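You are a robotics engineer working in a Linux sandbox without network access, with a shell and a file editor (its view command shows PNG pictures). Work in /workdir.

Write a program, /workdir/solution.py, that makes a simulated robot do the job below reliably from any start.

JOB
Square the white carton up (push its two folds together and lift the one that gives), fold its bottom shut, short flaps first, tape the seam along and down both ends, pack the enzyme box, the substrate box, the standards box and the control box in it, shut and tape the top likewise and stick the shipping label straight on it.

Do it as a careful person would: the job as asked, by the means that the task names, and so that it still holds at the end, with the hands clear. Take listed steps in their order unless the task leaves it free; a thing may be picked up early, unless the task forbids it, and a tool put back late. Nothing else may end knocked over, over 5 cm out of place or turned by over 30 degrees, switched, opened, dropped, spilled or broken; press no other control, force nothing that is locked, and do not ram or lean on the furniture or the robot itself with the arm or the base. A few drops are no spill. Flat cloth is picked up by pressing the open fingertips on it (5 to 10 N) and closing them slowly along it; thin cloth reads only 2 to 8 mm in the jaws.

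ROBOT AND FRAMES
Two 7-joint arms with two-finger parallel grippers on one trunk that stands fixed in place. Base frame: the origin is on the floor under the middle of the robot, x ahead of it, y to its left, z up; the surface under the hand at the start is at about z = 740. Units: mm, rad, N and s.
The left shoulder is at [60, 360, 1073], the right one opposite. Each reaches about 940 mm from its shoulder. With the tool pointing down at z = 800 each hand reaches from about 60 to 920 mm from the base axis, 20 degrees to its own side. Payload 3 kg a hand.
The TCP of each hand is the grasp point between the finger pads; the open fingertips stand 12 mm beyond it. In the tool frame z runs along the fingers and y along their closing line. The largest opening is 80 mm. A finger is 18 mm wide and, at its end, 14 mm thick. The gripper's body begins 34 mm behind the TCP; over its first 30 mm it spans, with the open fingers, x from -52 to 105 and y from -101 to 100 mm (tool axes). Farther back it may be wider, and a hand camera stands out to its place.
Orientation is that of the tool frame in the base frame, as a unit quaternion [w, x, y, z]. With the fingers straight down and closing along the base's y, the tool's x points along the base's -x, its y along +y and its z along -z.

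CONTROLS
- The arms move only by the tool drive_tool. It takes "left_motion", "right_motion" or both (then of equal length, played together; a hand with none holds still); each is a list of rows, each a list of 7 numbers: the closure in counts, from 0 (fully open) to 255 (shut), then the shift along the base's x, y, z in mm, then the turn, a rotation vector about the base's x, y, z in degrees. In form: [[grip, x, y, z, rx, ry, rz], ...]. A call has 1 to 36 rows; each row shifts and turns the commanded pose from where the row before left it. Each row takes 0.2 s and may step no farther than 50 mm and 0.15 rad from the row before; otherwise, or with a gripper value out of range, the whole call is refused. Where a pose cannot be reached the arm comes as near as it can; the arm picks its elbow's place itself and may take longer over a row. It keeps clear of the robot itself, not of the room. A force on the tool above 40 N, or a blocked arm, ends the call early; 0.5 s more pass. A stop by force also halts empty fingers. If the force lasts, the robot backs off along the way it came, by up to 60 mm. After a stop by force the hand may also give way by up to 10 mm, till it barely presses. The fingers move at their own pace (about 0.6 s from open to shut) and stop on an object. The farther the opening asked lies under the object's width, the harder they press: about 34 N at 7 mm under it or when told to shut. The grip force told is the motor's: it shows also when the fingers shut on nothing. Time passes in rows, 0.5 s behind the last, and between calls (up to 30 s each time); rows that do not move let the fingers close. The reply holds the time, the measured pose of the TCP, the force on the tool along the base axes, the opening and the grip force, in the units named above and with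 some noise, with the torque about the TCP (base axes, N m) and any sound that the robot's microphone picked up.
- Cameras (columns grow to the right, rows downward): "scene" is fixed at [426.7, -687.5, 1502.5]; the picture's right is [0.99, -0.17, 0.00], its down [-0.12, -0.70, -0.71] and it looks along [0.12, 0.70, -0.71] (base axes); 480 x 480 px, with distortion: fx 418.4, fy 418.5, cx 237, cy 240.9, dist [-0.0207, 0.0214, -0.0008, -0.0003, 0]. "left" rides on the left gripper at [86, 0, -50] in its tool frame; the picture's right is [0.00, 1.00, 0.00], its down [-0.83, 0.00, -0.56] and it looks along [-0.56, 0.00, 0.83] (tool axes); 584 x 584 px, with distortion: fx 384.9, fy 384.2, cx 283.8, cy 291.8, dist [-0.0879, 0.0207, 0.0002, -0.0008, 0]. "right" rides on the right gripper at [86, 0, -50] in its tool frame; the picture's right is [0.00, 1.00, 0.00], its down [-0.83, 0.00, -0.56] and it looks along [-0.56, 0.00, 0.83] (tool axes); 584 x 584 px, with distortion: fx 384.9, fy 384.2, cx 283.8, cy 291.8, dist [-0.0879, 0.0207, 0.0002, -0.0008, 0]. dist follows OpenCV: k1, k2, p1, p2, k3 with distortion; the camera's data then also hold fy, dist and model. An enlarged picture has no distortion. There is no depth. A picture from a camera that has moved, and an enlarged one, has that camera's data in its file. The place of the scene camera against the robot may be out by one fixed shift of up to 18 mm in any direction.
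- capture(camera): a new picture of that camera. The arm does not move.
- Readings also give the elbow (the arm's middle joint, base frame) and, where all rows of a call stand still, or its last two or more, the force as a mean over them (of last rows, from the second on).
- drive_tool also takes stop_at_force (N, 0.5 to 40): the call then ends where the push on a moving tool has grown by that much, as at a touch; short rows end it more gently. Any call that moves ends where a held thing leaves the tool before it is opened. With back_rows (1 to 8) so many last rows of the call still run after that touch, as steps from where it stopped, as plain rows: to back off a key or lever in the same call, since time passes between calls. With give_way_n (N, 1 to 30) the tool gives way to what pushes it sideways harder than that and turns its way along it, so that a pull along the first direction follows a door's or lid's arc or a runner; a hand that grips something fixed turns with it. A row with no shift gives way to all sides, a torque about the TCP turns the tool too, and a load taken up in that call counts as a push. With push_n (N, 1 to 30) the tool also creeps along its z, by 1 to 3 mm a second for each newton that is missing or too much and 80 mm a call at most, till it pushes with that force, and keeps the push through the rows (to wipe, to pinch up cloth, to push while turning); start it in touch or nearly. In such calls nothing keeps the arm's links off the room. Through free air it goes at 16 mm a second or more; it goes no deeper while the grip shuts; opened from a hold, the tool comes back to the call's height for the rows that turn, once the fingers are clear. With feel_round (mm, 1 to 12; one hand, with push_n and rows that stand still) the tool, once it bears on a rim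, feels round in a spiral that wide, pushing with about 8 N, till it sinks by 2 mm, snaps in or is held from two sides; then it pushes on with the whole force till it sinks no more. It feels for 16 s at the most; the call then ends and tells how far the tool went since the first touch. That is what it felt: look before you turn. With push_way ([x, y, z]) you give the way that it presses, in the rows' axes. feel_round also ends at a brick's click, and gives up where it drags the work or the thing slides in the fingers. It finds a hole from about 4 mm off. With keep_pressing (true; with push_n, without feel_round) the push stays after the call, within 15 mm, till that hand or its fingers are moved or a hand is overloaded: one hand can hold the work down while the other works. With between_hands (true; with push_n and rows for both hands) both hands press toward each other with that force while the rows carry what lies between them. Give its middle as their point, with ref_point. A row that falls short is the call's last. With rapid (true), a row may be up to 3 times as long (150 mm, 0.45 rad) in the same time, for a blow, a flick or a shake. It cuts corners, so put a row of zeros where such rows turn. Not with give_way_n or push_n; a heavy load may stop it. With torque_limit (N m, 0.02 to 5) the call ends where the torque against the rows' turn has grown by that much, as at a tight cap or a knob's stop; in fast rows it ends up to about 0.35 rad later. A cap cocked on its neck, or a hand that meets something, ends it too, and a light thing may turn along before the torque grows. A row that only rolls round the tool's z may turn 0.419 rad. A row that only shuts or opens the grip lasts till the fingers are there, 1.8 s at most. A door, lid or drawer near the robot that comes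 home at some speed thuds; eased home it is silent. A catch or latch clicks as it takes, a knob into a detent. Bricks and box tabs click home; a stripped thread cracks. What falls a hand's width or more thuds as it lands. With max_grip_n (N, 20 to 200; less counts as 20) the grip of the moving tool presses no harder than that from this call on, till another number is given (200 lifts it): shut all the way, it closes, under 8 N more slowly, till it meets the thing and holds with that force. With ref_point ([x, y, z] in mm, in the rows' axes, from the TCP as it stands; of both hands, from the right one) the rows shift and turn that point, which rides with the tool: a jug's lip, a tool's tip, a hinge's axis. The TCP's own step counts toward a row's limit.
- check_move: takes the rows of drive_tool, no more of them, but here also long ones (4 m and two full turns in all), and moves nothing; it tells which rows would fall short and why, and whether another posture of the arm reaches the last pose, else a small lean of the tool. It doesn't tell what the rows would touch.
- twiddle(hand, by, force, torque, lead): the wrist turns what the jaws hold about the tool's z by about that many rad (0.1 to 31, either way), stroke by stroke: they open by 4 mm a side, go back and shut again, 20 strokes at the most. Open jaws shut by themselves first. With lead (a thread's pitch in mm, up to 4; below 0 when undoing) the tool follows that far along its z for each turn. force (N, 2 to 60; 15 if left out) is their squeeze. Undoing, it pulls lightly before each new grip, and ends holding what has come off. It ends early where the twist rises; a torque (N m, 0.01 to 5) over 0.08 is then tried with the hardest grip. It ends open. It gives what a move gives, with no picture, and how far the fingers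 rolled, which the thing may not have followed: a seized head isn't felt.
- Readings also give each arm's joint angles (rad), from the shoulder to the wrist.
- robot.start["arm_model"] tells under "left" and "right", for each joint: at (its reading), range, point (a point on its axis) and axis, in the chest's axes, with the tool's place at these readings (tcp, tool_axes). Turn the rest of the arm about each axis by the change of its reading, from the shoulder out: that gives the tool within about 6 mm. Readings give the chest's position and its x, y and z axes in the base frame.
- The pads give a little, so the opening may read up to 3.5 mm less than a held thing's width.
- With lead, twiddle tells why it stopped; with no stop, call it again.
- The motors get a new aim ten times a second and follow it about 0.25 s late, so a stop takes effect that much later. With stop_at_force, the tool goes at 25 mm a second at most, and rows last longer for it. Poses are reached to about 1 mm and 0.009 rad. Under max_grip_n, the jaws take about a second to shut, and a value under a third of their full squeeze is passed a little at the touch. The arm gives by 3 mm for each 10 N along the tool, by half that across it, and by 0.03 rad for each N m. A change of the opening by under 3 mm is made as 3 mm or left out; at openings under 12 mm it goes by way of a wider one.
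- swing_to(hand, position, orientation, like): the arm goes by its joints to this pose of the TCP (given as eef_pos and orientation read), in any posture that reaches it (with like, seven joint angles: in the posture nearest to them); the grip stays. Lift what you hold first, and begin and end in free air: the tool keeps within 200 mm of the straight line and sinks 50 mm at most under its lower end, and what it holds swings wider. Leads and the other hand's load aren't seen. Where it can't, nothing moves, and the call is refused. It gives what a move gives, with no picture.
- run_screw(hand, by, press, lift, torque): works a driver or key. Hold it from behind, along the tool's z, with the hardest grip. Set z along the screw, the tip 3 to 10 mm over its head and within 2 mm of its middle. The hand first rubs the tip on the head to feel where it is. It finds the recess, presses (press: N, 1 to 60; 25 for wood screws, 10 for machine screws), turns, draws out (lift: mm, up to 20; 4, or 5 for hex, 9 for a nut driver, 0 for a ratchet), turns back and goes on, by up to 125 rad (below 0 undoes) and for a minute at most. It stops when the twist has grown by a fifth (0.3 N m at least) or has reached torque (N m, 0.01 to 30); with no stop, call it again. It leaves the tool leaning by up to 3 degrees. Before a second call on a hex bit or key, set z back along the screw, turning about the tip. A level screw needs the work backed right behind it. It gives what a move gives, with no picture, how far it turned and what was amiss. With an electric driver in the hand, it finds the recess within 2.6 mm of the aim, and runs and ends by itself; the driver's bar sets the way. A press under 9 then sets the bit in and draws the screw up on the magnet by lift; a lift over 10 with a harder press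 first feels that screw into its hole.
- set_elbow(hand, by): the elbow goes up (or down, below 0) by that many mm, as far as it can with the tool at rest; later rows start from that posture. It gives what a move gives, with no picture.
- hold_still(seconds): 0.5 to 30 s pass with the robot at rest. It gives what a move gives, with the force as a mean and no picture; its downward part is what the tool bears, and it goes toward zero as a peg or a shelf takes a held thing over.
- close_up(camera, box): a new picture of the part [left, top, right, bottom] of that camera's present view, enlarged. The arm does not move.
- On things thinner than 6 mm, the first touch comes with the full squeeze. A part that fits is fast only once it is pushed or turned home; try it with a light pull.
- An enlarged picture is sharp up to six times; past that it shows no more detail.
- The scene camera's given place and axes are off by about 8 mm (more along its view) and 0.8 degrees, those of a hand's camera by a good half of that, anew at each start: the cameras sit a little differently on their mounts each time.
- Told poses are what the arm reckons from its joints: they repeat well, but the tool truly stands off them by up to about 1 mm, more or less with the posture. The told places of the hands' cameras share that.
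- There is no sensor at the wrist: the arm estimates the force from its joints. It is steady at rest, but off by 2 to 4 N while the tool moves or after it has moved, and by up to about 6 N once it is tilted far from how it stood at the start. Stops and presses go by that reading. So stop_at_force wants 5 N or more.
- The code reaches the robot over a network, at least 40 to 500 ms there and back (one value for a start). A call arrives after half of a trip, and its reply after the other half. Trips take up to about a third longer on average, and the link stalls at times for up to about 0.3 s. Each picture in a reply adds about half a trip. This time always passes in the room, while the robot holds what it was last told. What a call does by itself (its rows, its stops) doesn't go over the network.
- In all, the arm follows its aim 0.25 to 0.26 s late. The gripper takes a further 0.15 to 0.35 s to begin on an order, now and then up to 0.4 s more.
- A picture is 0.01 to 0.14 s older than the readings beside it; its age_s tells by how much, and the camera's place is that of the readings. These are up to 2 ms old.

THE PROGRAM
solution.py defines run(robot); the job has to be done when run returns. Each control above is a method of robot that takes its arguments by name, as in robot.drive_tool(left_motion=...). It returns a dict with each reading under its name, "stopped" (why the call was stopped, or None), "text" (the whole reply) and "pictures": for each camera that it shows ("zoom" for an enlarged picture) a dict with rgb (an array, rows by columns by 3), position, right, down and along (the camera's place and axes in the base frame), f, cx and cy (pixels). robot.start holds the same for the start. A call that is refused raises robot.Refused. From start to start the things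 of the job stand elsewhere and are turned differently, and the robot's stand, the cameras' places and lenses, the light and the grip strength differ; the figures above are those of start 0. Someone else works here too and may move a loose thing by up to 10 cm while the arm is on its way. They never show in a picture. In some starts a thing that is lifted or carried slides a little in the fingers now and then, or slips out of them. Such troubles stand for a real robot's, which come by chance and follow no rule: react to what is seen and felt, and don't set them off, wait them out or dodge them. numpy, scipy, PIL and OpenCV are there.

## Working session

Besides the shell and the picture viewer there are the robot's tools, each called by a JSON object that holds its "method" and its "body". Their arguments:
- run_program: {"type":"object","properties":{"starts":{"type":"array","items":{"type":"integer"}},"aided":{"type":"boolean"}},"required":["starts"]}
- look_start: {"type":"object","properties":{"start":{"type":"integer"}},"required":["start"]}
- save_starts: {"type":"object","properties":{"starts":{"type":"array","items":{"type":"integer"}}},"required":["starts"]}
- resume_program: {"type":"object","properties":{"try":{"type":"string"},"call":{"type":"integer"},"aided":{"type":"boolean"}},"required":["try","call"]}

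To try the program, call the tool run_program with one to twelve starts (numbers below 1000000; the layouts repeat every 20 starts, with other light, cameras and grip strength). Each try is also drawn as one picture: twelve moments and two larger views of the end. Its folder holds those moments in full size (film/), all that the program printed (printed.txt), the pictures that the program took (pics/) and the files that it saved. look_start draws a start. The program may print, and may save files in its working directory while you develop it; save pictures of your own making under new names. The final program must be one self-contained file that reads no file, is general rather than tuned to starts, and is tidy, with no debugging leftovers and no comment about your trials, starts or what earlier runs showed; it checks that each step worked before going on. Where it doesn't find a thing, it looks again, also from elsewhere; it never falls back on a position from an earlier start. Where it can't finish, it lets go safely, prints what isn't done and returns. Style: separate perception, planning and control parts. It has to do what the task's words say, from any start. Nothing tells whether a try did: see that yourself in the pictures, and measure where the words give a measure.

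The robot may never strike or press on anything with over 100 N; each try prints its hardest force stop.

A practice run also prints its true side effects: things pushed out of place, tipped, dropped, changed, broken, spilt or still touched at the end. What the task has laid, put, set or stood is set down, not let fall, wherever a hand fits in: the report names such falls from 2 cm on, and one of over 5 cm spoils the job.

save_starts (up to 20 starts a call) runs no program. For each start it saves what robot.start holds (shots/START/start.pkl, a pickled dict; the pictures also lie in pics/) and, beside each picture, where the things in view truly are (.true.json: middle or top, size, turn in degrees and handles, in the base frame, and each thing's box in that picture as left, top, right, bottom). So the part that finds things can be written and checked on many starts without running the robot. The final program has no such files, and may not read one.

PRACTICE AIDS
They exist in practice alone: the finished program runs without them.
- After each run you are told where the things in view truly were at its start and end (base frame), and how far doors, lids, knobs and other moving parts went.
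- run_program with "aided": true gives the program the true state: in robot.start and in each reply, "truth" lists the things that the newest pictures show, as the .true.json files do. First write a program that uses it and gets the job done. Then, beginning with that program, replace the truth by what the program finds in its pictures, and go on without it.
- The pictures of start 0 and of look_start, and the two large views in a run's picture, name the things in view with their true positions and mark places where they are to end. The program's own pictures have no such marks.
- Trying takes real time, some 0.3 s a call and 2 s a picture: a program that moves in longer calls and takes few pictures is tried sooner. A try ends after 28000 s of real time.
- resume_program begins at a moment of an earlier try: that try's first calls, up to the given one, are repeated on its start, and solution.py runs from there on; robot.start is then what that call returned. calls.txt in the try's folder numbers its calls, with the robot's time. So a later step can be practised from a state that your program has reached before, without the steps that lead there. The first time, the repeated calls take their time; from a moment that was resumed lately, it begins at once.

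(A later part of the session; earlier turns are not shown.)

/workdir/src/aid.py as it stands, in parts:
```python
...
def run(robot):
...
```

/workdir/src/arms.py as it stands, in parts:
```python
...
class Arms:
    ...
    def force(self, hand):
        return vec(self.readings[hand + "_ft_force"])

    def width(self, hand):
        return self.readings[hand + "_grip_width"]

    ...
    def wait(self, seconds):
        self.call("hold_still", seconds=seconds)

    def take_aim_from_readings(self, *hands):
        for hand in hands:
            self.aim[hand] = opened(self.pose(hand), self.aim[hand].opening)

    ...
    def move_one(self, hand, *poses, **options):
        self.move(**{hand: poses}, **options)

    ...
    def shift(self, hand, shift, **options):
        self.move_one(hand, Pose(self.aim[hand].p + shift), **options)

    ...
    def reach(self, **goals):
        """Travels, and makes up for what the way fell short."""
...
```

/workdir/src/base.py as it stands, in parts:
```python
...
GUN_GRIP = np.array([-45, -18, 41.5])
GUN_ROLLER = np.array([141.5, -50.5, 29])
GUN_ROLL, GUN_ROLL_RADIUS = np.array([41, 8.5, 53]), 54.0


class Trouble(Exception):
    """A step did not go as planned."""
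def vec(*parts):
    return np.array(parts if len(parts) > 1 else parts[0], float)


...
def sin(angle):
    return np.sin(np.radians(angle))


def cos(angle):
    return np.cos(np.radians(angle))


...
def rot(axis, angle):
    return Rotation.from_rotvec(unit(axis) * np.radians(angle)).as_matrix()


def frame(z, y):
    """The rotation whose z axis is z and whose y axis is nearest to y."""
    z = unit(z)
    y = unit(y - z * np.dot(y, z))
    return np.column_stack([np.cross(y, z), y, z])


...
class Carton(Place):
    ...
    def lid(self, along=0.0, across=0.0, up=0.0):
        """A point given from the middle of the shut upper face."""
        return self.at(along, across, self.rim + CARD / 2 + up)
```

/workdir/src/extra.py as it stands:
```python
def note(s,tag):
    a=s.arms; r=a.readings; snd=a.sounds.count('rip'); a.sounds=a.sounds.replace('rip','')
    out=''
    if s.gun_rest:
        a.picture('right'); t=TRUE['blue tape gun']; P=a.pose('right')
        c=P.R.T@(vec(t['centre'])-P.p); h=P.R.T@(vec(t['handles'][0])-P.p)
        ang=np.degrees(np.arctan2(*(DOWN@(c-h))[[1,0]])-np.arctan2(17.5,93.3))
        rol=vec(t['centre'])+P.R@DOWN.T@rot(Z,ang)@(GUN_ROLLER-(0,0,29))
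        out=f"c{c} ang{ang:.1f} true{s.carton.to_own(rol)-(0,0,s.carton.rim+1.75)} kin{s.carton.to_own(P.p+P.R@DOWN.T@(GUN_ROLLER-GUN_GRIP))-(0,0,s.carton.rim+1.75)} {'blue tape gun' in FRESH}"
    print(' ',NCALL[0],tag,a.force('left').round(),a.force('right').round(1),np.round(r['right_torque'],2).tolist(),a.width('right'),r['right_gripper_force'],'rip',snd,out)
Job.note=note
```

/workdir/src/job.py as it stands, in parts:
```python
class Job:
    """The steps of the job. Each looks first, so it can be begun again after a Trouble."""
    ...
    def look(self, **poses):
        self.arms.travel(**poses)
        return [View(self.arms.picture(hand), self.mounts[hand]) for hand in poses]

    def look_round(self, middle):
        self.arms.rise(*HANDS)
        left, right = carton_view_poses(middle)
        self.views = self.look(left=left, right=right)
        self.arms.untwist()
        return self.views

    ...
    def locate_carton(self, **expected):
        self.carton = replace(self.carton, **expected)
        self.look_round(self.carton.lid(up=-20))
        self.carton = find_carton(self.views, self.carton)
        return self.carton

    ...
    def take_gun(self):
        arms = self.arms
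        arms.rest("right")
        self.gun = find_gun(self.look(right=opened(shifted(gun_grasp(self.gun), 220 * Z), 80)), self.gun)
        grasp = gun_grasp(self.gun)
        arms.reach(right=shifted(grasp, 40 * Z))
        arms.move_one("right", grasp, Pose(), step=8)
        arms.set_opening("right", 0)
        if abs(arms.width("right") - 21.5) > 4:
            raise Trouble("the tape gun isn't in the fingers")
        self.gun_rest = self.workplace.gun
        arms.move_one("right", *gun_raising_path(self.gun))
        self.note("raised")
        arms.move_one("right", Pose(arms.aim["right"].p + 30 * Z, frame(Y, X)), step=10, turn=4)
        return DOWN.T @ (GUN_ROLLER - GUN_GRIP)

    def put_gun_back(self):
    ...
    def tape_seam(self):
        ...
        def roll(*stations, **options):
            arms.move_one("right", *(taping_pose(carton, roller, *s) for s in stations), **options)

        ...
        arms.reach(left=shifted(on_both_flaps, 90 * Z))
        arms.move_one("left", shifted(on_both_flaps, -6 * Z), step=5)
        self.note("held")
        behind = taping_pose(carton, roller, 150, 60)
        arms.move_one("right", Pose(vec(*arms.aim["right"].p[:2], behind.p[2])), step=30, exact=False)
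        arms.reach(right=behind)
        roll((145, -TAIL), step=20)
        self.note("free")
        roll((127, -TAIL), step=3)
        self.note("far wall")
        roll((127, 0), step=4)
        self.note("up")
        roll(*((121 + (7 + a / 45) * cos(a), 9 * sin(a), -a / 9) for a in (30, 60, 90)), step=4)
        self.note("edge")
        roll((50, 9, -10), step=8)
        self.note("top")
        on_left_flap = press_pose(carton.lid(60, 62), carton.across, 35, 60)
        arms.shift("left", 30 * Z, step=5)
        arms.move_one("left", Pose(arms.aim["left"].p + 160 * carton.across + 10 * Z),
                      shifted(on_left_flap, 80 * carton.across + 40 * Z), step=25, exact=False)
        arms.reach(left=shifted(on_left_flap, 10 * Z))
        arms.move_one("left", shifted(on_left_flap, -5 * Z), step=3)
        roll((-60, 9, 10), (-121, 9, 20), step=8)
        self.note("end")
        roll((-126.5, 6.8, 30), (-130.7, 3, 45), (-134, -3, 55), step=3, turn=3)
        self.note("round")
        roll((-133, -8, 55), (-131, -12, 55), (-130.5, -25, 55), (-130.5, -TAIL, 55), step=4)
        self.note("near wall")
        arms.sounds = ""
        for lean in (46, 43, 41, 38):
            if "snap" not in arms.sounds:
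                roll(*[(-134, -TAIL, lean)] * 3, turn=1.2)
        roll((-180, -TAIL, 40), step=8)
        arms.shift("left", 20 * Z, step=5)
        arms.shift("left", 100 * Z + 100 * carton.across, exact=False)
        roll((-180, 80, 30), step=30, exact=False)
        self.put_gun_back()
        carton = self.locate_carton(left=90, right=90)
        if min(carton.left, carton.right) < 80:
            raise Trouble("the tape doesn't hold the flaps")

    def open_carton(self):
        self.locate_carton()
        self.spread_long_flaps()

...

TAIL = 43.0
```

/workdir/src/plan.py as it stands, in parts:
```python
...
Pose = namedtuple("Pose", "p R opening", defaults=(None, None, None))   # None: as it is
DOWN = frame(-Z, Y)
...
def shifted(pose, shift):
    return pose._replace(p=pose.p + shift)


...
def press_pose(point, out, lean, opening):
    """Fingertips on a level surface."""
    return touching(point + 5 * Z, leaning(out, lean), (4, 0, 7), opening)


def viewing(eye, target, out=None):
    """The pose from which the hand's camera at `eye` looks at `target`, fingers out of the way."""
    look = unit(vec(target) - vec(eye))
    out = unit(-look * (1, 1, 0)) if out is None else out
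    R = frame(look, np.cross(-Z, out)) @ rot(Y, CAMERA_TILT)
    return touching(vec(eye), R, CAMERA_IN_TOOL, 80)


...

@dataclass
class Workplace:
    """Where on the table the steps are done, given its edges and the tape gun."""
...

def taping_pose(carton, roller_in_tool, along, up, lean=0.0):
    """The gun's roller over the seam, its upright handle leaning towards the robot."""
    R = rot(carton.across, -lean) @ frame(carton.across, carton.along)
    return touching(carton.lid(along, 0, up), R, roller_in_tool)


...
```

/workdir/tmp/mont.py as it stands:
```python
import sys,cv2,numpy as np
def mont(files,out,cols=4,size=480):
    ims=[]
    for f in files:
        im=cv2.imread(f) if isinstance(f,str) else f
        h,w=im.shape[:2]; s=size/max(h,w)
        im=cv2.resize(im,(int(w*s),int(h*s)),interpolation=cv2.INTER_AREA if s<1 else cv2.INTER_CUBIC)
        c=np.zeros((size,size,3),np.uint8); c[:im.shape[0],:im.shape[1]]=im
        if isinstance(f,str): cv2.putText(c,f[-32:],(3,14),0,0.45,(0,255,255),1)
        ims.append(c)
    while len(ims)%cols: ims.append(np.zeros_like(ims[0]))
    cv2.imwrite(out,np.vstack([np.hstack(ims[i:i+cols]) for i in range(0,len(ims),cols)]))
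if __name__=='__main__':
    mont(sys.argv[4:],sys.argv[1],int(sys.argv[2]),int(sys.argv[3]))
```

{"method": "resume_program", "body": {"try": "055_start7", "call": 151, "aided": true}}

```text
start 7: the program ran to its end; ended at 567 s after 58 calls; force stops 0; side effects: none; picture: runs/057_start7/film.png
truly, at the start (base frame, mm): white carton middle [389.0, 288.0, 742.0], turned -55.0 degrees; enzyme box middle [615.0, 343.0, 758.0], turned 159.0 degrees; white carton inside top [352.0, 263.0, 828.0], turned -55.0 degrees; substrate box middle [471.0, 537.0, 759.0], turned -115.0 degrees; standards box middle [368.0, 502.0, 757.0], turned -23.0 degrees; control box middle [667.0, 467.0, 756.0], turned -80.0 degrees; shipping label middle [435.0, -408.0, 815.0], turned -112.0 degrees; white carton back bottom flap middle [410.0, 95.0, 752.0], turned to 0.0 degrees (shut 90.0, open 0.0); white carton back wall middle [487.0, 150.0, 752.0], turned to 178.0 degrees (shut 90.0, open 0.0); blue tape gun middle [482.0, -205.0, 769.0], turned 6.0 degrees; white carton left top flap middle [442.0, 369.0, 749.0], turned to 0.0 degrees (shut 90.0, open 0.0); white carton back top flap middle [563.0, 204.0, 752.0], turned to 0.0 degrees (shut 90.0, open 0.0); white carton left wall middle [369.0, 317.0, 749.0], turned to 2.0 degrees (shut 90.0, open 0.0); white carton front top flap middle [465.0, 342.0, 742.0], turned to 0.0 degrees (shut 90.0, open 0.0); leaflet middle [809.0, 53.0, 873.0], turned -91.0 degrees; white carton front bottom flap middle [312.0, 234.0, 742.0], turned to 0.0 degrees (shut 90.0, open 0.0)
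truly, at the end (base frame, mm): white carton middle [519.0, 195.0, 876.0], turned -179.0 degrees; enzyme box middle [547.0, 597.0, 758.0], turned -79.0 degrees; white carton inside top [521.0, 108.0, 921.0], turned -179.0 degrees; substrate box middle [464.0, 599.0, 759.0], turned -80.0 degrees; standards box middle [380.0, 597.0, 757.0], turned 100.0 degrees; control box middle [632.0, 598.0, 756.0], turned -80.0 degrees; shipping label middle [435.0, -408.0, 815.0], turned -112.0 degrees; white carton front bottom flap middle [520.0, 152.0, 927.0], turned to 90.3 degrees (shut 90.0, open 0.0); white carton back bottom flap middle [515.0, 64.0, 927.0], turned to 90.3 degrees (shut 90.0, open 0.0); white carton left bottom flap middle [596.0, 111.0, 923.0], turned to 90.8 degrees (shut 90.0, open 0.0); white carton right bottom flap middle [439.0, 105.0, 922.0], turned to 91.6 degrees (shut 90.0, open 0.0); white carton back wall middle [515.0, 21.0, 876.0], turned to 92.3 degrees (shut 90.0, open 0.0); white carton left wall middle [639.0, 110.0, 876.0], turned to 87.7 degrees (shut 90.0, open 0.0); white carton right wall middle [395.0, 106.0, 876.0], turned to 87.7 degrees (shut 90.0, open 0.0); white carton front top flap middle [519.0, 194.0, 783.0], turned to 0.5 degrees (shut 90.0, open 0.0); leaflet middle [809.0, 53.0, 873.0], turned -91.0 degrees
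truly, parts that move: white carton back bottom flap turns from 90 (shut) to 0 (open) degrees: 0 at the start, 0 to 90.3 on the way, 90.3 at the end; white carton back wall turns from 90 (shut) to 0 (open) degrees: 178 at the start, 92.3 to 178 on the way, 92.3 at the end; white carton left top flap turns from 90 (shut) to 0 (open) degrees: 0 at the start, 0 to 0 on the way, 0 at the end; white carton back top flap turns from 90 (shut) to 0 (open) degrees: 0 at the start, 0 to 2 on the way, 2 at the end; white carton left wall turns from 90 (shut) to 0 (open) degrees: 2 at the start, 2 to 87.7 on the way, 87.7 at the end; white carton front top flap turns from 90 (shut) to 0 (open) degrees: 0 at the start, 0 to 0.8 on the way, 0.5 at the end; white carton front bottom flap turns from 90 (shut) to 0 (open) degrees: 0 at the start, 0 to 90.3 on the way, 90.3 at the end; white carton left bottom flap turns from 90 (shut) to 0 (open) degrees: 90.9 at the start, 90.8 to 90.9 on the way, 90.8 at the end
tape1 152 422.4
  swing 155 right [-0.8, -0.5, 0.6, 2.4, 0.3, 1.1, -0.4]
  162 raised [ 0.  4. -1.] [-0.4  0.9 -5.9] [-0.05, 0.31, -0.27] 21.8 25.3 rip 0 c[-44.6  16.4  13.7] ang-0.5 true[ -64.7 -377.4 -169.7] kin[ -61.6 -377.9 -169.6] True
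  166 held [-1.  3. 21.] [ 0.6  1.3 -5.6] [-0.05, 0.16, -0.28] 21.8 24.7 rip 0 c[-44.4  16.7  14. ] ang-0.3 true[-113.7 -331.  -139. ] kin[-111.7 -332.5 -139.9] True
  170 free [-2.  3. 20.] [-0.5  0.4 -6. ] [-0.11, 0.17, -0.23] 21.8 24.9 rip 0 c[-45.2  16.1  14.1] ang-0.4 true[142.1   1.3 -42.9] kin[144.9  -0.3 -43. ] True
  172 far wall [-2.  4. 20.] [ 4.1  0.5 -5.8] [-0.2, -0.57, -0.45] 22.2 25.0 rip 1 c[-44.4  17.5  14.2] ang1.2 true[134.2   0.6 -44. ] kin[131.8  -1.  -43.6] True
  174 up [-2.  4. 20.] [ 2.4  0.  -4.5] [-0.3, -0.25, -0.55] 22.2 24.8 rip 0 c[-44.6  17.3  14.1] ang1.1 true[131.8   1.4  -0.5] kin[129.9  -0.2  -0.1] True
  176 edge [-2.  4. 20.] [2.1 0.1 0.7] [-0.01, 0.11, -0.41] 21.8 25.1 rip 1 c[-46.1  15.4  15.1] ang-0.3 true[116.8   2.5  11.5] kin[120.2  -0.1  11.7] True
  178 top [-1.  3. 20.] [0.7 0.2 2. ] [-0.09, 0.47, -0.36] 21.8 24.6 rip 1 c[-44.8  16.5  13.7] ang-0.3 true[44.4  1.6 12.3] kin[46.6  0.4 11.4] True
  184 end [-3.  3. 17.] [1.9 1.5 4.1] [-0.04, -0.21, -0.2] 21.8 24.9 rip 4 c[-45.1  17.   13.3] ang0.4 true[-118.6   -0.5   11. ] kin[-118.8   -1.3   11.4] True
  187 round [-2.  3. 18.] [-1.7  1.1  1.8] [-0.11, -0.57, -0.18] 23.0 25.6 rip 0 c[-42.6  19.8  13. ] ang3.8 true[-123.6   -0.4   11.4] kin[-130.4   -0.8    2.4] True
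  189 near wall [-3.  3. 18.] [0.  0.5 2.3] [-0.21, -1.04, -0.12] 28.1 24.8 rip 1 c[-34.1  27.8  12.7] ang16.5 true[-98.4  -0.   10.2] kin[-124.9   -0.1  -34.6] True
  heard 194 rip, snap
  203 laid [-1.  4. -0.] [ 0.5 -2.7 12.2] [0.23, 0.36, -0.09] 21.8 25.0 rip 1 c[-46.7  17.6  19.1] ang-0.2 true[ 112.4 -356.9 -159.3] kin[ 110.8 -356.2 -152.8] True
  208 saw 517.0 108.0 1.0 187.0 90.3 90.3 91.6 90.8
flip 209 566.5
label [ -90.5 -514.6   75. ] -22.953454722389793 [814.0, 816.0]
```

```bash
cd /workdir && N=2 ./v 2 800
```

```text
(no output)
```

View /workdir/tmp/m1.jpg

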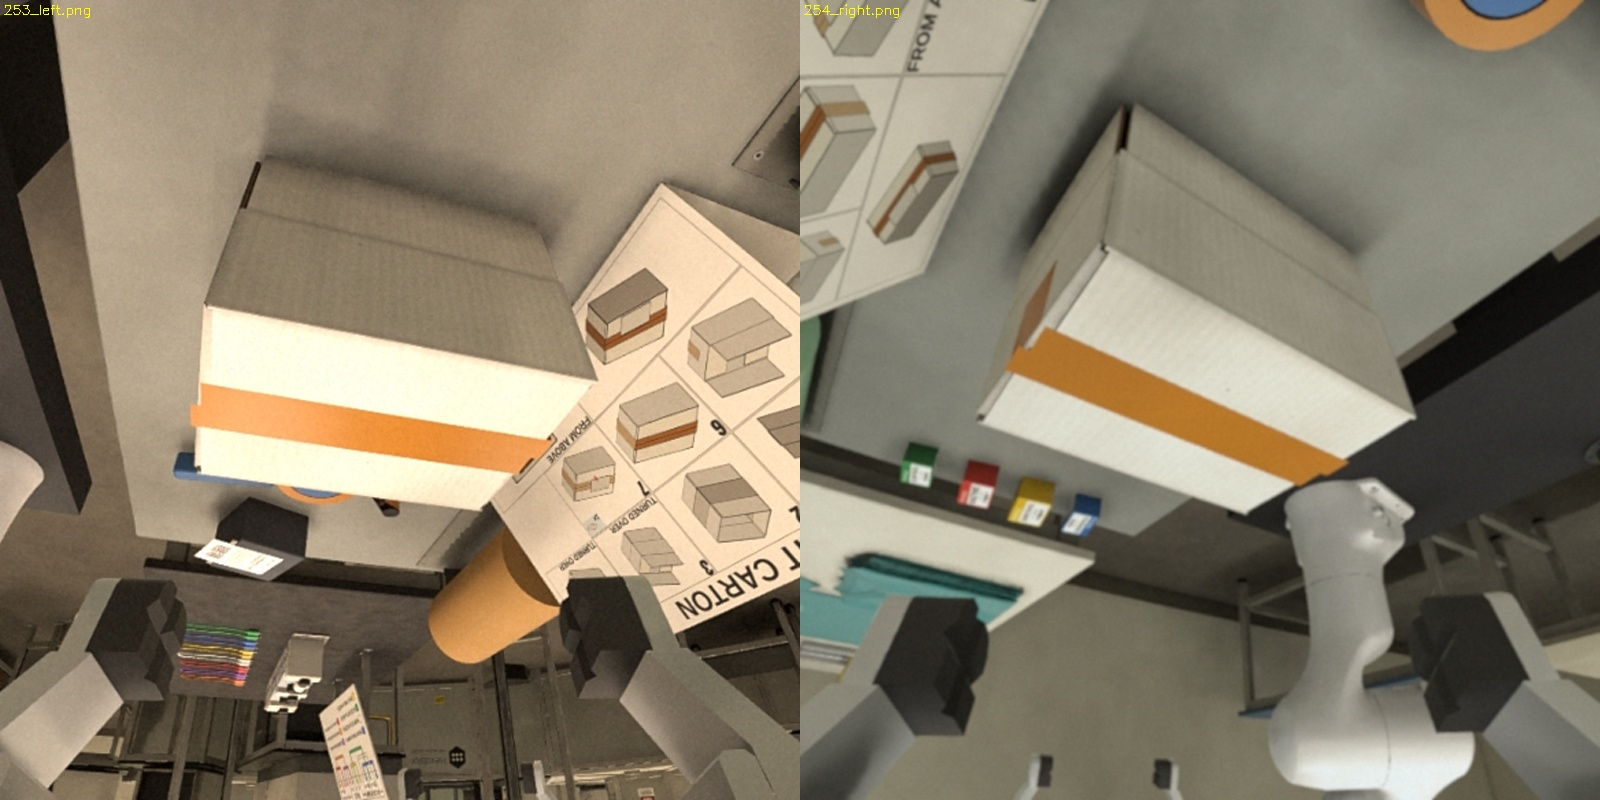

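```bash
cd /workdir
python3 - <<'E'
s=open('/workdir/src/job.py').read()
a=s.index('        roll((127, -TAIL), step=3)'); b=s.index('        on_left_flap =')
s=s[:a]+'''        roll((124, -TAIL), step=3)
        self.note("far wall")
        roll((119, -4), step=3)
        self.note("up")
        roll((117, 5, -3), (113, 9, -6), (105, 9, -10), step=3)
        self.note("edge")
        roll((45, 9, -10), step=8)
        self.note("top")
'''+s[b:]
a=s.index('        roll((-60, 9, 10)'); b=s.index('        roll((-180, -TAIL, 40)')
s=s[:a]+'''        roll((-60, 9, 5), (-125, 9, 5), step=8)
        self.note("end")
        roll((-135, 7, 5), (-138, 0, 8), (-135, -8, 15), step=3, turn=3)
        self.note("round")
        roll((-127, -8, 30), step=3, turn=3)
        self.note("in")
        roll((-129, -8, 72), step=3, turn=3)
        self.note("leant")
        roll((-127, -TAIL, 72), step=3)
        self.note("near wall")
        arms.sounds = ""
        for lean in (48, 45, 42, 39, 36):
            if "snap" not in arms.sounds:
                roll(*[(-128, -TAIL, lean)] * 3, turn=1.5)
                self.note(lean)
'''+s[b:]
open('/workdir/src/job.py','w').write(s)
s=open('/workdir/src/extra.py').read()
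s+='''
_t=Job.tape_seam
def tape_seam(s):
    _t(s); c=s.carton
    s.look(left=viewing(c.lid(-260,150,170),c.lid(-120,0,-30)),right=viewing(c.lid(230,-200,190),c.lid(120,0,-30)))
    s.look_round(c.lid())
Job.tape_seam=tape_seam
'''
open('/workdir/src/extra.py','w').write(s)
E
./b true from 055 tape1 extra upto flip
```

```text
resume 055_start7 151
```

{"method": "resume_program", "body": {"try": "055_start7", "call": 151, "aided": true}}

```text
start 7: the program ran to its end; ended at 525 s after 43 calls; force stops 1, the hardest at 45 N; side effects: kit carton back top is still touched; kit carton front top is still touched; tape gun is still touched; kit carton back bottom is still touched; picture: runs/058_start7/film.png
truly, at the start (base frame, mm): white carton middle [389.0, 288.0, 742.0], turned -55.0 degrees; enzyme box middle [615.0, 343.0, 758.0], turned 159.0 degrees; white carton inside top [352.0, 263.0, 828.0], turned -55.0 degrees; substrate box middle [471.0, 537.0, 759.0], turned -115.0 degrees; standards box middle [368.0, 502.0, 757.0], turned -23.0 degrees; control box middle [667.0, 467.0, 756.0], turned -80.0 degrees; shipping label middle [435.0, -408.0, 815.0], turned -112.0 degrees; white carton back bottom flap middle [410.0, 95.0, 752.0], turned to 0.0 degrees (shut 90.0, open 0.0); white carton back wall middle [487.0, 150.0, 752.0], turned to 178.0 degrees (shut 90.0, open 0.0); blue tape gun middle [482.0, -205.0, 769.0], turned 6.0 degrees; white carton left top flap middle [442.0, 369.0, 749.0], turned to 0.0 degrees (shut 90.0, open 0.0); white carton back top flap middle [563.0, 204.0, 752.0], turned to 0.0 degrees (shut 90.0, open 0.0); white carton left wall middle [369.0, 317.0, 749.0], turned to 2.0 degrees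 (shut 90.0, open 0.0); white carton front top flap middle [465.0, 342.0, 742.0], turned to 0.0 degrees (shut 90.0, open 0.0); leaflet middle [809.0, 53.0, 873.0], turned -91.0 degrees; white carton front bottom flap middle [312.0, 234.0, 742.0], turned to 0.0 degrees (shut 90.0, open 0.0)
truly, at the end (base frame, mm): white carton middle [245.0, 195.0, 876.0], turned -179.0 degrees; enzyme box middle [547.0, 597.0, 758.0], turned -79.0 degrees; white carton inside top [247.0, 109.0, 921.0], turned -179.0 degrees; substrate box middle [464.0, 599.0, 759.0], turned -80.0 degrees; standards box middle [380.0, 597.0, 757.0], turned 100.0 degrees; control box middle [632.0, 598.0, 756.0], turned -80.0 degrees; shipping label middle [435.0, -408.0, 815.0], turned -112.0 degrees; blue tape gun middle [282.0, 120.0, 1024.0], turned -1.0 degrees; white carton back bottom flap middle [243.0, 65.0, 927.0], turned to 90.3 degrees (shut 90.0, open 0.0); white carton front bottom flap middle [246.0, 152.0, 927.0], turned to 90.0 degrees (shut 90.0, open 0.0); white carton right bottom flap middle [166.0, 106.0, 922.0], turned to 91.3 degrees (shut 90.0, open 0.0); white carton left bottom flap middle [323.0, 111.0, 923.0], turned to 90.8 degrees (shut 90.0, open 0.0); white carton right wall middle [123.0, 106.0, 876.0], turned to 88.4 degrees (shut 90.0, open 0.0); white carton left wall middle [366.0, 111.0, 876.0], turned to 88.4 degrees (shut 90.0, open 0.0); white carton right top flap middle [123.0, 106.0, 786.0], turned to 0.2 degrees (shut 90.0, open 0.0); white carton left top flap middle [366.0, 111.0, 787.0], turned to -0.0 degrees (shut 90.0, open 0.0)
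truly, parts that move: white carton back bottom flap turns from 90 (shut) to 0 (open) degrees: 0 at the start, 0 to 90.3 on the way, 90.3 at the end; white carton back wall turns from 90 (shut) to 0 (open) degrees: 178 at the start, 91.5 to 178 on the way, 91.6 at the end; white carton left top flap turns from 90 (shut) to 0 (open) degrees: 0 at the start, 0 to 0 on the way, -0 at the end; white carton back top flap turns from 90 (shut) to 0 (open) degrees: 0 at the start, 0 to 1.8 on the way, 1.8 at the end; white carton left wall turns from 90 (shut) to 0 (open) degrees: 2 at the start, 2 to 88.5 on the way, 88.4 at the end; white carton front top flap turns from 90 (shut) to 0 (open) degrees: 0 at the start, -0.3 to 0.5 on the way, -0.3 at the end; white carton front bottom flap turns from 90 (shut) to 0 (open) degrees: 0 at the start, 0 to 90.3 on the way, 90 at the end; white carton left bottom flap turns from 90 (shut) to 0 (open) degrees: 90.9 at the start, 90.3 to 90.9 on the way, 90.8 at the end
tape1 152 422.4
  swing 155 right [-0.8, -0.5, 0.6, 2.4, 0.3, 1.1, -0.4]
  162 raised [ 1.  2. -1.] [-0.5  0.8 -5.8] [-0.07, 0.31, -0.31] 21.8 25.2 rip 0 c[-44.7  16.8  14.5] ang-0.2 true[ -63.  -376.5 -170.1] kin[ -60.8 -378.  -169.6] True
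  166 held [-2.  3. 21.] [ 0.4  1.3 -5.9] [-0.09, 0.2, -0.28] 21.8 24.7 rip 0 c[-44.8  17.   14.7] ang0.2 true[-111.3 -331.1 -139.5] kin[-110.6 -333.3 -139.6] True
  170 free [-2.  4. 20.] [ 0.2  0.1 -5.8] [-0.13, 0.14, -0.33] 21.8 25.1 rip 0 c[-45.   16.3  14.7] ang-0.1 true[143.1   2.1 -41.9] kin[145.1  -0.1 -42. ] True
  172 far wall [-2.  4. 21.] [ 4.5 -0.1 -5.6] [-0.13, -0.55, -0.52] 22.2 24.6 rip 1 c[-44.3  17.9  14.6] ang1.8 true[134.    1.3 -43.6] kin[129.7  -0.7 -42.8] True
  174 up [-2.  4. 21.] [ 3.9 -0.2 -5.6] [-0.19, -0.5, -0.47] 23.0 24.8 rip 2 c[-44.5  19.4  14.3] ang3.4 true[134.5   1.1  -4.8] kin[124.6  -0.7  -2.8] True
  176 edge [-3.  4. 21.] [ 5.6  0.8 -1.9] [-0.2, -0.54, -0.4] 23.8 25.3 rip 1 c[-43.6  21.9  14.1] ang6.6 true[130.7   1.7   3.8] kin[111.1   0.1  10.3] True
  178 top [-2.  4. 20.] [ 7.4  0.6 -3.6] [0.12, -1.01, -0.47] 32.0 25.4 rip 1 c[-37.6  35.3  14.1] ang24.3 true[134.3   0.3  -2.8] kin[55.  -0.7  9. ] True
  heard 179 snap
  184 end [-2.  1.  1.] [ 1.6  1.4 -5.7] [-0.04, 0.23, -0.19] 21.8 25.4 rip 0 c[-52.7  16.8  13.4] ang0.2 true[-124.6    0.6    1.7] kin[-124.6   -0.4    9.5] True
  186 round [-1.  1.  0.] [ 1.2  1.3 -5.7] [0.1, 0.48, -0.13] 21.8 24.6 rip 0 c[-52.9  16.   13.5] ang-0.4 true[-137.4   -0.   -16.3] kin[-136.4   -1.    -8.3] True
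  188 in [-1.  2. -0.] [ 0.6  0.6 -5.9] [-0.17, 0.5, -0.04] 21.8 25.6 rip 0 c[-52.4  16.7  13.7] ang-0.5 true[-127.4    1.4  -15.9] kin[-128.7    0.2   -8.6] True
TROUBLE 190 the arm stopped: stopped in row 10 (right hand): the force on the tool passed its limit at 45 N (the readings are from after the stop); the commanded pose is now the measured one
  191  [-1.  0. -0.] [ 0.8  1.4 -1.3] [-0.44, 0.39, -0.37] 21.8 25.0 rip 0 c[-51.3  17.1  13.2] ang0.2 true[-121.3    0.1    0.1] kin[-127.2   -0.6    2.8] True
```

```bash
cd /workdir && cp src/extra.py tmp/extra_gun.py && cat >> src/extra.py <<'E'
def tape_seam(s):
    arms=s.arms; roller=s.take_gun(); carton=s.carton
    def roll(*st,**o): arms.move_one("right", *(taping_pose(carton, roller, *x) for x in st), **o)
    def pr(t):
        arms.wait(.6); print(t,arms.force('right').round(1),round(arms.readings['right_torque'][1],2),arms.width('right'),arms.sounds); r=arms.sounds; arms.sounds=''; return r
    p=press_pose(carton.lid(-75), -carton.along, 20, 44)
    arms.reach(left=shifted(p, 90 * Z)); arms.move_one("left", shifted(p, -6 * Z), step=5)
    behind = taping_pose(carton, roller, 115, 60,-10)
    arms.move_one("right", Pose(vec(*arms.aim["right"].p[:2], behind.p[2])), step=30, exact=False)
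    arms.reach(right=behind); roll((115,15,-10),step=8); pr('free')
    for i in range(14):
        roll((112-3*i,13-.4*i,-10),step=2)
        if 'rip' in pr(i): break
    roll((45,9,-10),step=8)
    q = press_pose(carton.lid(60, 62), carton.across, 35, 60)
    arms.shift("left", 30 * Z, step=5)
    arms.move_one("left", Pose(arms.aim["left"].p + 160 * carton.across + 10 * Z), shifted(q, 80 * carton.across + 40 * Z), step=25, exact=False)
    arms.reach(left=shifted(q, 10 * Z)); arms.move_one("left", shifted(q, -5 * Z), step=3)
    roll((-60, 9, 5), (-121, 9, 5), step=8); roll((-130, 7, 5), (-134, 0, 8), (-134, -8, 15), step=3, turn=3); pr('round')
    roll((-138,-8,40),(-139,-8,80),step=3,turn=3); pr('free80'); s.note('80'); print(arms.readings['right_joint angles'])
    for i in range(12):
        roll((-136-i,-8-i,80),step=2)
        if 'rip' in pr(-136-i): break
    roll((-134-i if 0 else -130,-43,80),step=3); pr('down'); s.note('down')
    for l in (55,50,47,44,41,38,35):
        roll((-131,-43,l),turn=1.5)
        if 'snap' in pr(l): break
    s.note('cut'); raise Trouble('end')
Job.tape_seam=tape_seam
E
sed -i 's/roll((-136-i,-8-i,80),step=2)/roll((-137+i,-8-i,80),step=2)/; s/pr(-136-i)/pr(-137+i)/' src/extra.py
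./b true from 055 tape1 extra upto flip
```

```text
resume 055_start7 151
```

{"method": "resume_program", "body": {"try": "055_start7", "call": 151, "aided": true}}

```text
start 7: the program ran to its end; ended at 576 s after 71 calls; force stops 0; side effects: kit carton front bottom is still touched; tape gun is still touched; picture: runs/059_start7/film.png
truly, at the start (base frame, mm): white carton middle [389.0, 288.0, 742.0], turned -55.0 degrees; enzyme box middle [615.0, 343.0, 758.0], turned 159.0 degrees; white carton inside top [352.0, 263.0, 828.0], turned -55.0 degrees; substrate box middle [471.0, 537.0, 759.0], turned -115.0 degrees; standards box middle [368.0, 502.0, 757.0], turned -23.0 degrees; control box middle [667.0, 467.0, 756.0], turned -80.0 degrees; shipping label middle [435.0, -408.0, 815.0], turned -112.0 degrees; white carton back bottom flap middle [410.0, 95.0, 752.0], turned to 0.0 degrees (shut 90.0, open 0.0); white carton back wall middle [487.0, 150.0, 752.0], turned to 178.0 degrees (shut 90.0, open 0.0); blue tape gun middle [482.0, -205.0, 769.0], turned 6.0 degrees; white carton left top flap middle [442.0, 369.0, 749.0], turned to 0.0 degrees (shut 90.0, open 0.0); white carton back top flap middle [563.0, 204.0, 752.0], turned to 0.0 degrees (shut 90.0, open 0.0); white carton left wall middle [369.0, 317.0, 749.0], turned to 2.0 degrees (shut 90.0, open 0.0); white carton front top flap middle [465.0, 342.0, 742.0], turned to 0.0 degrees (shut 90.0, open 0.0); leaflet middle [809.0, 53.0, 873.0], turned -91.0 degrees; white carton front bottom flap middle [312.0, 234.0, 742.0], turned to 0.0 degrees (shut 90.0, open 0.0)
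truly, at the end (base frame, mm): white carton middle [521.0, 197.0, 876.0], turned -179.0 degrees; enzyme box middle [547.0, 597.0, 758.0], turned -79.0 degrees; substrate box middle [464.0, 599.0, 759.0], turned -80.0 degrees; standards box middle [380.0, 597.0, 757.0], turned 100.0 degrees; control box middle [632.0, 598.0, 756.0], turned -80.0 degrees; shipping label middle [435.0, -408.0, 815.0], turned -112.0 degrees; white carton front bottom flap middle [522.0, 154.0, 927.0], turned to 90.3 degrees (shut 90.0, open 0.0); blue tape gun middle [347.0, 118.0, 1023.0], turned 1.0 degrees; white carton left wall middle [642.0, 112.0, 876.0], turned to 87.8 degrees (shut 90.0, open 0.0); white carton back bottom flap middle [517.0, 66.0, 927.0], turned to 89.7 degrees (shut 90.0, open 0.0); white carton front top flap middle [521.0, 196.0, 783.0], turned to 1.5 degrees (shut 90.0, open 0.0); white carton left top flap middle [642.0, 112.0, 786.0], turned to -0.0 degrees (shut 90.0, open 0.0); white carton right top flap middle [398.0, 108.0, 786.0], turned to 0.2 degrees (shut 90.0, open 0.0); leaflet middle [809.0, 53.0, 873.0], turned -91.0 degrees
truly, parts that move: white carton back bottom flap turns from 90 (shut) to 0 (open) degrees: 0 at the start, 0 to 90.3 on the way, 89.7 at the end; white carton back wall turns from 90 (shut) to 0 (open) degrees: 178 at the start, 92.2 to 178 on the way, 92.2 at the end; white carton left top flap turns from 90 (shut) to 0 (open) degrees: 0 at the start, 0 to 0 on the way, -0 at the end; white carton back top flap turns from 90 (shut) to 0 (open) degrees: 0 at the start, 0 to 1.9 on the way, 1.7 at the end; white carton left wall turns from 90 (shut) to 0 (open) degrees: 2 at the start, 2 to 87.8 on the way, 87.8 at the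 end; white carton front top flap turns from 90 (shut) to 0 (open) degrees: 0 at the start, 0 to 1.6 on the way, 1.5 at the end; white carton front bottom flap turns from 90 (shut) to 0 (open) degrees: 0 at the start, 0 to 90.3 on the way, 90.3 at the end; white carton left bottom flap turns from 90 (shut) to 0 (open) degrees: 90.9 at the start, 90.8 to 90.9 on the way, 90.8 at the end
tape1 152 422.4
  swing 155 right [-0.8, -0.5, 0.6, 2.4, 0.3, 1.1, -0.4]
  162 raised [ 0.  2. -0.] [-0.9  0.9 -6. ] [-0.06, 0.29, -0.31] 21.8 25.3 rip 0 c[-45.2  17.5  15. ] ang0.5 true[ -59.5 -375.4 -170.2] kin[ -59.7 -377.9 -169.2] True
free [ 0.   0.6 -5.8] 0.24 21.8 
0 [ 0.2  0.7 -5.9] 0.19 21.8 
1 [ 0.2  0.7 -4.1] 0.37 21.8 
2 [0.5 1.1 0.1] 0.51 21.8 rip
round [-0.1  0.5 -5.5] 0.32 21.8 rip, riprip, rip, rip, rip
free80 [-0.5  0.  -5. ] 0.44 22.6 
  188 80 [-3.  2. 18.] [-0.5  0.  -5. ] [-0.41, 0.44, -0.26] 22.6 25.2 rip 0 c[-45.1  14.8  13.7] ang-2.7 true[-142.     1.6  -23.9] kin[-137.9    0.5  -14.6] True
[-0.23, -0.244, 1.4, 2.826, 2.73, 1.335, -1.028]
-137 [-0.7  0.1 -5.2] 0.43 22.6 
-136 [-0.6 -0.1 -5.3] 0.51 22.6 
-135 [-0.1 -0.2 -5.4] 0.59 22.6 
-134 [-2.1  0.1 -5.3] 0.68 22.6 
-133 [-3.3  0.  -5.4] 0.73 22.6 
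-132 [-5.4  0.3 -5.7] 0.7 22.6 rip
down [-7.2  1.1 -5.3] 0.87 22.6 rip
  203 down [ 0.  2. 14.] [-7.2  1.1 -5.3] [-0.19, 0.87, -0.19] 22.6 24.6 rip 0 c[-45.8  15.8  14.3] ang-2.3 true[-135.     2.9  -57.9] kin[-132.2    1.1  -50.3] True
55 [-1.1  1.2 -6. ] 0.5 23.0 
50 [-0.6  1.2 -6.5] 0.5 23.0 
47 [-0.7  1.2 -6.6] 0.55 23.0 
44 [ 0.3  1.2 -6.5] 0.4 23.0 
41 [ 0.6  0.2 -6.2] 0.5 23.0 
38 [-0.8  0.5 -6. ] 0.46 23.0 
  heard 216 snap
35 [-0.5  0.9 -4.9] 0.42 23.0 snap
  218 cut [-1.  2. 15.] [-0.5  0.9 -4.9] [-0.3, 0.42, -0.54] 23.0 25.6 rip 0 c[-45.9  14.4  13.9] ang-3.2 true[-140.8    1.5  -52.6] kin[-130.2    0.1  -47.8] True
TROUBLE 218 end
  219  [-1.  2. 15.] [-0.5  0.9 -4.9] [-0.3, 0.42, -0.54] 23.0 25.6 rip 0 c[-45.9  14.4  13.9] ang-3.2 true[-140.8    1.5  -52.6] kin[-130.2    0.1  -47.8] True
```

```bash
cd /workdir
python3 - <<'E'
s=open('/workdir/src/plan.py').read()
a=s.index('def taping_pose('); b=s.index('@dataclass\nclass LabelGrip')
s=s[:a]+'''def gun_twist(widening):
    """How far the handle stands askew between the pads, from how much it has forced them open."""
    angles = np.arange(30.0)
    return np.interp(widening, GUN_HANDLE_WIDTH * (1 / cos(angles) - 1) + 18 * sin(angles) / cos(angles), angles)


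def taping_pose(carton, along, up, lean=0.0, twist=0.0):
    """The gun's roller over the seam, its upright handle leaning towards the robot."""
    def leant(angle):
        return rot(carton.across, -angle) @ frame(carton.across, carton.along)

    grip = carton.lid(along, 0, up) - leant(lean) @ DOWN.T @ (GUN_ROLLER - GUN_GRIP)
    return Pose(grip, leant(lean + twist))


'''+s[b:]
open('/workdir/src/plan.py','w').write(s)
s=open('/workdir/src/base.py').read()
s=s.replace("GUN_ROLLER = ","GUN_HANDLE_WIDTH = 22.0\nGUN_ROLLER = ")
s=s.replace("GUN_ROLL, GUN_ROLL_RADIUS = np.array([41, 8.5, 53]), 54.0\n","GUN_ROLL, GUN_ROLL_RADIUS = np.array([41, 8.5, 53]), 54.0\nTAIL = 43.0                                 # how far the roller runs down each end wall\n")
open('/workdir/src/base.py','w').write(s)
s=open('/workdir/src/job.py').read()
s=s.replace("\n\nTAIL = 43.0","")
s=s.replace("        return DOWN.T @ (GUN_ROLLER - GUN_GRIP)\n","")
a=s.index('    def tape_seam('); b=s.index('    def open_carton')
s=s[:a]+'''    def roll(self, *stations, **options):
        self.arms.move_one("right", *(taping_pose(self.carton, *s) for s in stations), **options)

    def bear_on(self, station_at, normal, force):
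        """Goes deeper by the millimetre till the roller presses with this force; returns how deep."""
        unloaded = self.arms.force("right")
        for depth in range(1, 20):
            self.roll(station_at(depth))
            if (self.arms.force("right") - unloaded) @ normal > force:
                return depth
        raise Trouble("the roller doesn't meet the carton")

    def tape_far_end(self):
        """Up the far wall. The handle yields in the pads, so the hand keeps closing in."""
        arms, carton = self.arms, self.carton
        on_both_flaps = press_pose(carton.lid(-75), -carton.along, 20, 44)
        arms.reach(left=shifted(on_both_flaps, 90 * Z))
        arms.move_one("left", shifted(on_both_flaps, -6 * Z), step=5)
        behind = taping_pose(carton, 145, 50)
        arms.move_one("right", Pose(vec(*arms.aim["right"].p[:2], behind.p[2])), step=30, exact=False)
        arms.reach(right=behind)
        self.roll((142, -TAIL), step=20)
        self.note("free")
        self.roll((124, -TAIL), (118, -4), step=3)
        self.note("up")
        self.roll((118, 17), step=3)
        self.note("edge")

    def tape_along(self, unstrained):
        """Along the seam, the left hand moving out of the way once the tape holds the flaps."""
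        arms, carton = self.arms, self.carton
        start = 118 - 3.2 * gun_twist(arms.width("right") - unstrained)
        self.roll((start, 17, -10), step=4, turn=3)
        up = 16 - self.bear_on(lambda depth: (start, 16 - depth, -10), Z, 7.5)
        self.note(f"top {up}")
        self.roll((45, up - 0.5, -10), step=8)
        self.note("top")
        on_left_flap = press_pose(carton.lid(60, 62), carton.across, 35, 60)
        arms.shift("left", 30 * Z, step=5)
        arms.move_one("left", Pose(arms.aim["left"].p + 160 * carton.across + 10 * Z),
                      shifted(on_left_flap, 80 * carton.across + 40 * Z), step=25, exact=False)
        arms.reach(left=shifted(on_left_flap, 10 * Z))
        arms.move_one("left", shifted(on_left_flap, -5 * Z), step=3)
        self.roll((-112, up - 0.5, -8), step=8)
        self.note("end")

    def tape_near_end(self, unstrained):
        """Over the edge with the handle upright, down the wall with it level, and tilted to cut."""
        arms, carton = self.arms, self.carton
        self.roll((-121, 9, 0), (-131, 7, 10), (-137, 2, 25), (-141, 2, 80), step=4, turn=3)
        arms.take_aim_from_readings("right")
        twist = gun_twist(arms.width("right") - unstrained)
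        self.roll((-140, -9, 80, twist), step=4)
        self.note("round")
        wall = self.bear_on(lambda depth: (depth - 139, -9, 80, twist), -carton.along, 6) - 139
        self.note(f"wall {wall}")
        self.roll((wall + 1.5, -TAIL, 80, twist), step=3)
        self.note("near wall")
        twist = gun_twist(arms.width("right") - unstrained)
        self.roll((wall - 2, -TAIL, 50, twist), turn=3)
        arms.sounds = ""
        for lean in range(44, 28, -3):
            self.roll(*[(wall - 2, -TAIL, lean, twist)] * 2, turn=1.5)
            if "snap" in arms.sounds:
                break
        self.note(f"cut {lean}")
        self.roll((-175, -TAIL, 40), step=8)

    def tape_seam(self):
        arms, carton = self.arms, self.carton
        self.take_gun()
        unstrained = arms.width("right")
        self.tape_far_end()
        self.tape_along(unstrained)
        self.tape_near_end(unstrained)
        arms.shift("left", 20 * Z, step=5)
        arms.shift("left", 100 * Z + 100 * carton.across, exact=False)
        self.roll((-175, 60, 30), step=30, exact=False)
        self.put_gun_back()
        carton = self.locate_carton(left=90, right=90)
        if min(carton.left, carton.right) < 80:
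            raise Trouble("the tape doesn't hold the flaps")

'''+s[b:]
open('/workdir/src/job.py','w').write(s)
E
cp tmp/extra_gun.py src/extra.py; ./b true from 055 tape1 extra
```

```text
resume 055_start7 151
```

{"method": "resume_program", "body": {"try": "055_start7", "call": 151, "aided": true}}

```text
start 7: the program ran to its end; ended at 704 s after 120 calls; force stops 0; side effects: kit carton back top is still touched; picture: runs/060_start7/film.png
truly, at the start (base frame, mm): white carton middle [389.0, 288.0, 742.0], turned -55.0 degrees; enzyme box middle [615.0, 343.0, 758.0], turned 159.0 degrees; white carton inside top [352.0, 263.0, 828.0], turned -55.0 degrees; substrate box middle [471.0, 537.0, 759.0], turned -115.0 degrees; standards box middle [368.0, 502.0, 757.0], turned -23.0 degrees; control box middle [667.0, 467.0, 756.0], turned -80.0 degrees; shipping label middle [435.0, -408.0, 815.0], turned -112.0 degrees; white carton back bottom flap middle [410.0, 95.0, 752.0], turned to 0.0 degrees (shut 90.0, open 0.0); white carton back wall middle [487.0, 150.0, 752.0], turned to 178.0 degrees (shut 90.0, open 0.0); blue tape gun middle [482.0, -205.0, 769.0], turned 6.0 degrees; white carton left top flap middle [442.0, 369.0, 749.0], turned to 0.0 degrees (shut 90.0, open 0.0); white carton back top flap middle [563.0, 204.0, 752.0], turned to 0.0 degrees (shut 90.0, open 0.0); white carton left wall middle [369.0, 317.0, 749.0], turned to 2.0 degrees (shut 90.0, open 0.0); white carton front top flap middle [465.0, 342.0, 742.0], turned to 0.0 degrees (shut 90.0, open 0.0); leaflet middle [809.0, 53.0, 873.0], turned -91.0 degrees; white carton front bottom flap middle [312.0, 234.0, 742.0], turned to 0.0 degrees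 (shut 90.0, open 0.0)
truly, at the end (base frame, mm): white carton middle [516.0, 201.0, 793.0], turned -1.0 degrees; enzyme box middle [458.0, 91.0, 765.0], turned -88.0 degrees; white carton inside top [514.0, 114.0, 748.0], turned -1.0 degrees; substrate box middle [464.0, 599.0, 759.0], turned -80.0 degrees; standards box middle [380.0, 597.0, 757.0], turned 100.0 degrees; control box middle [632.0, 598.0, 756.0], turned -80.0 degrees; shipping label middle [435.0, -408.0, 815.0], turned -112.0 degrees; white carton front bottom flap middle [515.0, 158.0, 742.0], turned to 90.2 degrees (shut 90.0, open 0.0); white carton back bottom flap middle [519.0, 70.0, 742.0], turned to 89.9 degrees (shut 90.0, open 0.0); white carton left bottom flap middle [438.0, 117.0, 746.0], turned to 90.0 degrees (shut 90.0, open 0.0); white carton right bottom flap middle [595.0, 111.0, 746.0], turned to 90.0 degrees (shut 90.0, open 0.0); white carton front top flap middle [516.0, 231.0, 874.0], turned to -45.3 degrees (shut 90.0, open 0.0); white carton left wall middle [395.0, 117.0, 792.0], turned to 87.8 degrees (shut 90.0, open 0.0); white carton right wall middle [639.0, 111.0, 792.0], turned to 87.8 degrees (shut 90.0, open 0.0); white carton left top flap middle [399.0, 117.0, 882.0], turned to 6.0 degrees (shut 90.0, open 0.0); white carton right top flap middle [638.0, 111.0, 882.0], turned to 0.1 degrees (shut 90.0, open 0.0)
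truly, parts that move: white carton back bottom flap turns from 90 (shut) to 0 (open) degrees: 0 at the start, 0 to 90.3 on the way, 89.9 at the end; white carton back wall turns from 90 (shut) to 0 (open) degrees: 178 at the start, 92.2 to 178 on the way, 92.2 at the end; white carton left top flap turns from 90 (shut) to 0 (open) degrees: 0 at the start, 0 to 14 on the way, 6 at the end; white carton back top flap turns from 90 (shut) to 0 (open) degrees: 0 at the start, -86.7 to 2 on the way, -45.4 at the end; white carton left wall turns from 90 (shut) to 0 (open) degrees: 2 at the start, 2 to 87.8 on the way, 87.8 at the end; white carton front top flap turns from 90 (shut) to 0 (open) degrees: 0 at the start, -87.3 to 2.4 on the way, -45.3 at the end; white carton front bottom flap turns from 90 (shut) to 0 (open) degrees: 0 at the start, 0 to 90.3 on the way, 90.2 at the end; white carton left bottom flap turns from 90 (shut) to 0 (open) degrees: 90.9 at the start, 90 to 90.9 on the way, 90 at the end
0.3  1.  -5.1] [-0.37, 0.21, -0.41] 21.8 25.1 rip 0 c[-45.2  16.   15.1] ang-0.4 true[139.1   2.3 -42.9] kin[142.   -0.3 -43. ] True
  171 up [-2.  3. 21.] [ 4.8 -0.2 -6.4] [-0.11, -0.42, -0.34] 22.6 24.7 rip 2 c[-44.5  18.5  15.1] ang2.6 true[132.    0.6  -6.4] kin[124.9  -1.9  -4.9] True
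  173 edge [-1.  2. 20.] [ 0.2  0.6 -5.9] [-0.2, 0.27, -0.38] 21.8 25.1 rip 0 c[-46.1  16.3  14.5] ang-0.3 true[116.1   1.9  16.1] kin[118.5  -0.1  16.9] True
  182 top 9 [-1.  2. 20.] [0.8 1.2 2.3] [0.07, 0.41, -0.27] 21.8 25.4 rip 1 c[-46.3  16.7  14.7] ang-0.1 true[114.8   2.6  11.5] kin[116.5   0.3  12.3] True
  184 top [-1.  2. 20.] [0.2 0.8 2.8] [0.06, 0.64, -0.37] 21.8 25.0 rip 2 c[-46.3  16.7  14.5] ang-0.1 true[41.8  2.3 11.5] kin[43.5  0.3 12.5] True
  190 end [-7.  2. 20.] [0.7 0.  5.2] [-0.01, 0.77, -0.28] 21.8 25.1 rip 4 c[-46.1  16.   14.5] ang-0.6 true[-118.5    2.2   11.9] kin[-114.8    0.2   11.9] True
  195 round [-4.  2. 19.] [-0.5  0.5 -6.2] [-0.03, 0.45, -0.33] 23.4 25.1 rip 0 c[-48.   13.1  14. ] ang-5.4 true[-138.7    2.9  -11.5] kin[-134.7    1.4    6.1] True
  201 wall -134 [-1.  2. 17.] [-7.   0.1 -6.2] [-0.16, 0.86, -0.54] 23.4 24.7 rip 0 c[-47.1  13.3  13.5] ang-5.0 true[-135.7    3.   -12.5] kin[-131.3    2.     3.9] True
  203 near wall [ 2.  1. 16.] [-6.8  1.5 -7. ] [0.08, 0.79, -0.2] 23.4 24.8 rip 0 c[-47.9  13.7  13.1] ang-4.6 true[-132.9    2.5  -44.1] kin[-129.9    1.9  -28.9] True
  heard 209 snap
  210 cut 32 [ 1.  2. 17.] [-2.5  0.7 -5.9] [-0.3, 0.68, -0.15] 23.8 24.9 rip 0 c[-47.7  12.2  13.8] ang-5.7 true[-139.     2.5  -46.1] kin[-121.6    1.2  -36.8] True
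  218 laid [-1.  1.  2.] [-0.6 -0.3 -0.4] [-0.11, -0.3, -0.25] 21.8 24.7 rip 0 c[-47.9  18.3  14. ] ang0.2 true[ 112.7 -354.8 -158.7] kin[ 109.7 -356.  -157.2] True
  223 saw 519.7 108.0 2.4 187.0 90.3 89.9 91.6 90.8
flip 231 600.2
  234 squeeze [-4. 12. -2.] [ 0.7 -9.9 -1.2] [-0.08, 0.12, -0.13] 80.0 0.1 rip 0 
open2 238 628.6
  242 saw 519.0 112.0 -0.1 102.8 1.4 0.6 -0.0 0.2
  245 spread [ 1. -1.  5.] [0.7 3.5 4. ] [0.01, 0.0, -0.06] 60.1 0.1 rip 0 
  250 saw 519.5 112.5 0.2 102.8 -45.8 -45.4 -0.0 0.2
enzyme 251 654.1
  swing 254 right [-1.2, -0.6, 0.9, 2.4, 0.5, 1.2, -0.6]
  265 down [ 2.  1. -1.] [ 0.5 -0.2  0.2] [-0.07, -0.02, -0.29] 80.0 0.1 rip 0 
TROUBLE 268 the arm stopped: stopped in row 3 (left hand): the arm was blocked (forearm on something outside); the commanded pose is now the measured one
  268  [-0.  3. -1.] [ 0.7 -0.6 -0.1] [-0.09, 0.18, -0.2] 80.0 0.0 rip 0
```

```bash
cd /workdir && cd runs/060_start7/pics; ls *.png | sort -n | tail -22 | tr '\n' ' '; python3 - <<'E'
import glob,subprocess
f=sorted(glob.glob('*_left.png'))[1:]
r=sorted(glob.glob('*_right.png'))
a=f[1]; b=[x for x in r if x>a][0]
subprocess.run(['python3','/workdir/tmp/mont.py','/workdir/tmp/m1.jpg','3','520',a,b]+sorted(glob.glob('*.png'))[-3:])
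E
```

```text
225_right.png 227_right.png 234_right.png 240_right.png 246_right.png 248_right.png 256_right.png 264_right.png 269_left.png 270_right.png 272_left.png 273_right.png 276_left.png 277_right.png 289_left.png 290_right.png 297_left.png 298_right.png 305_left.png 319_scene.png 320_left.png 321_right.png 
```

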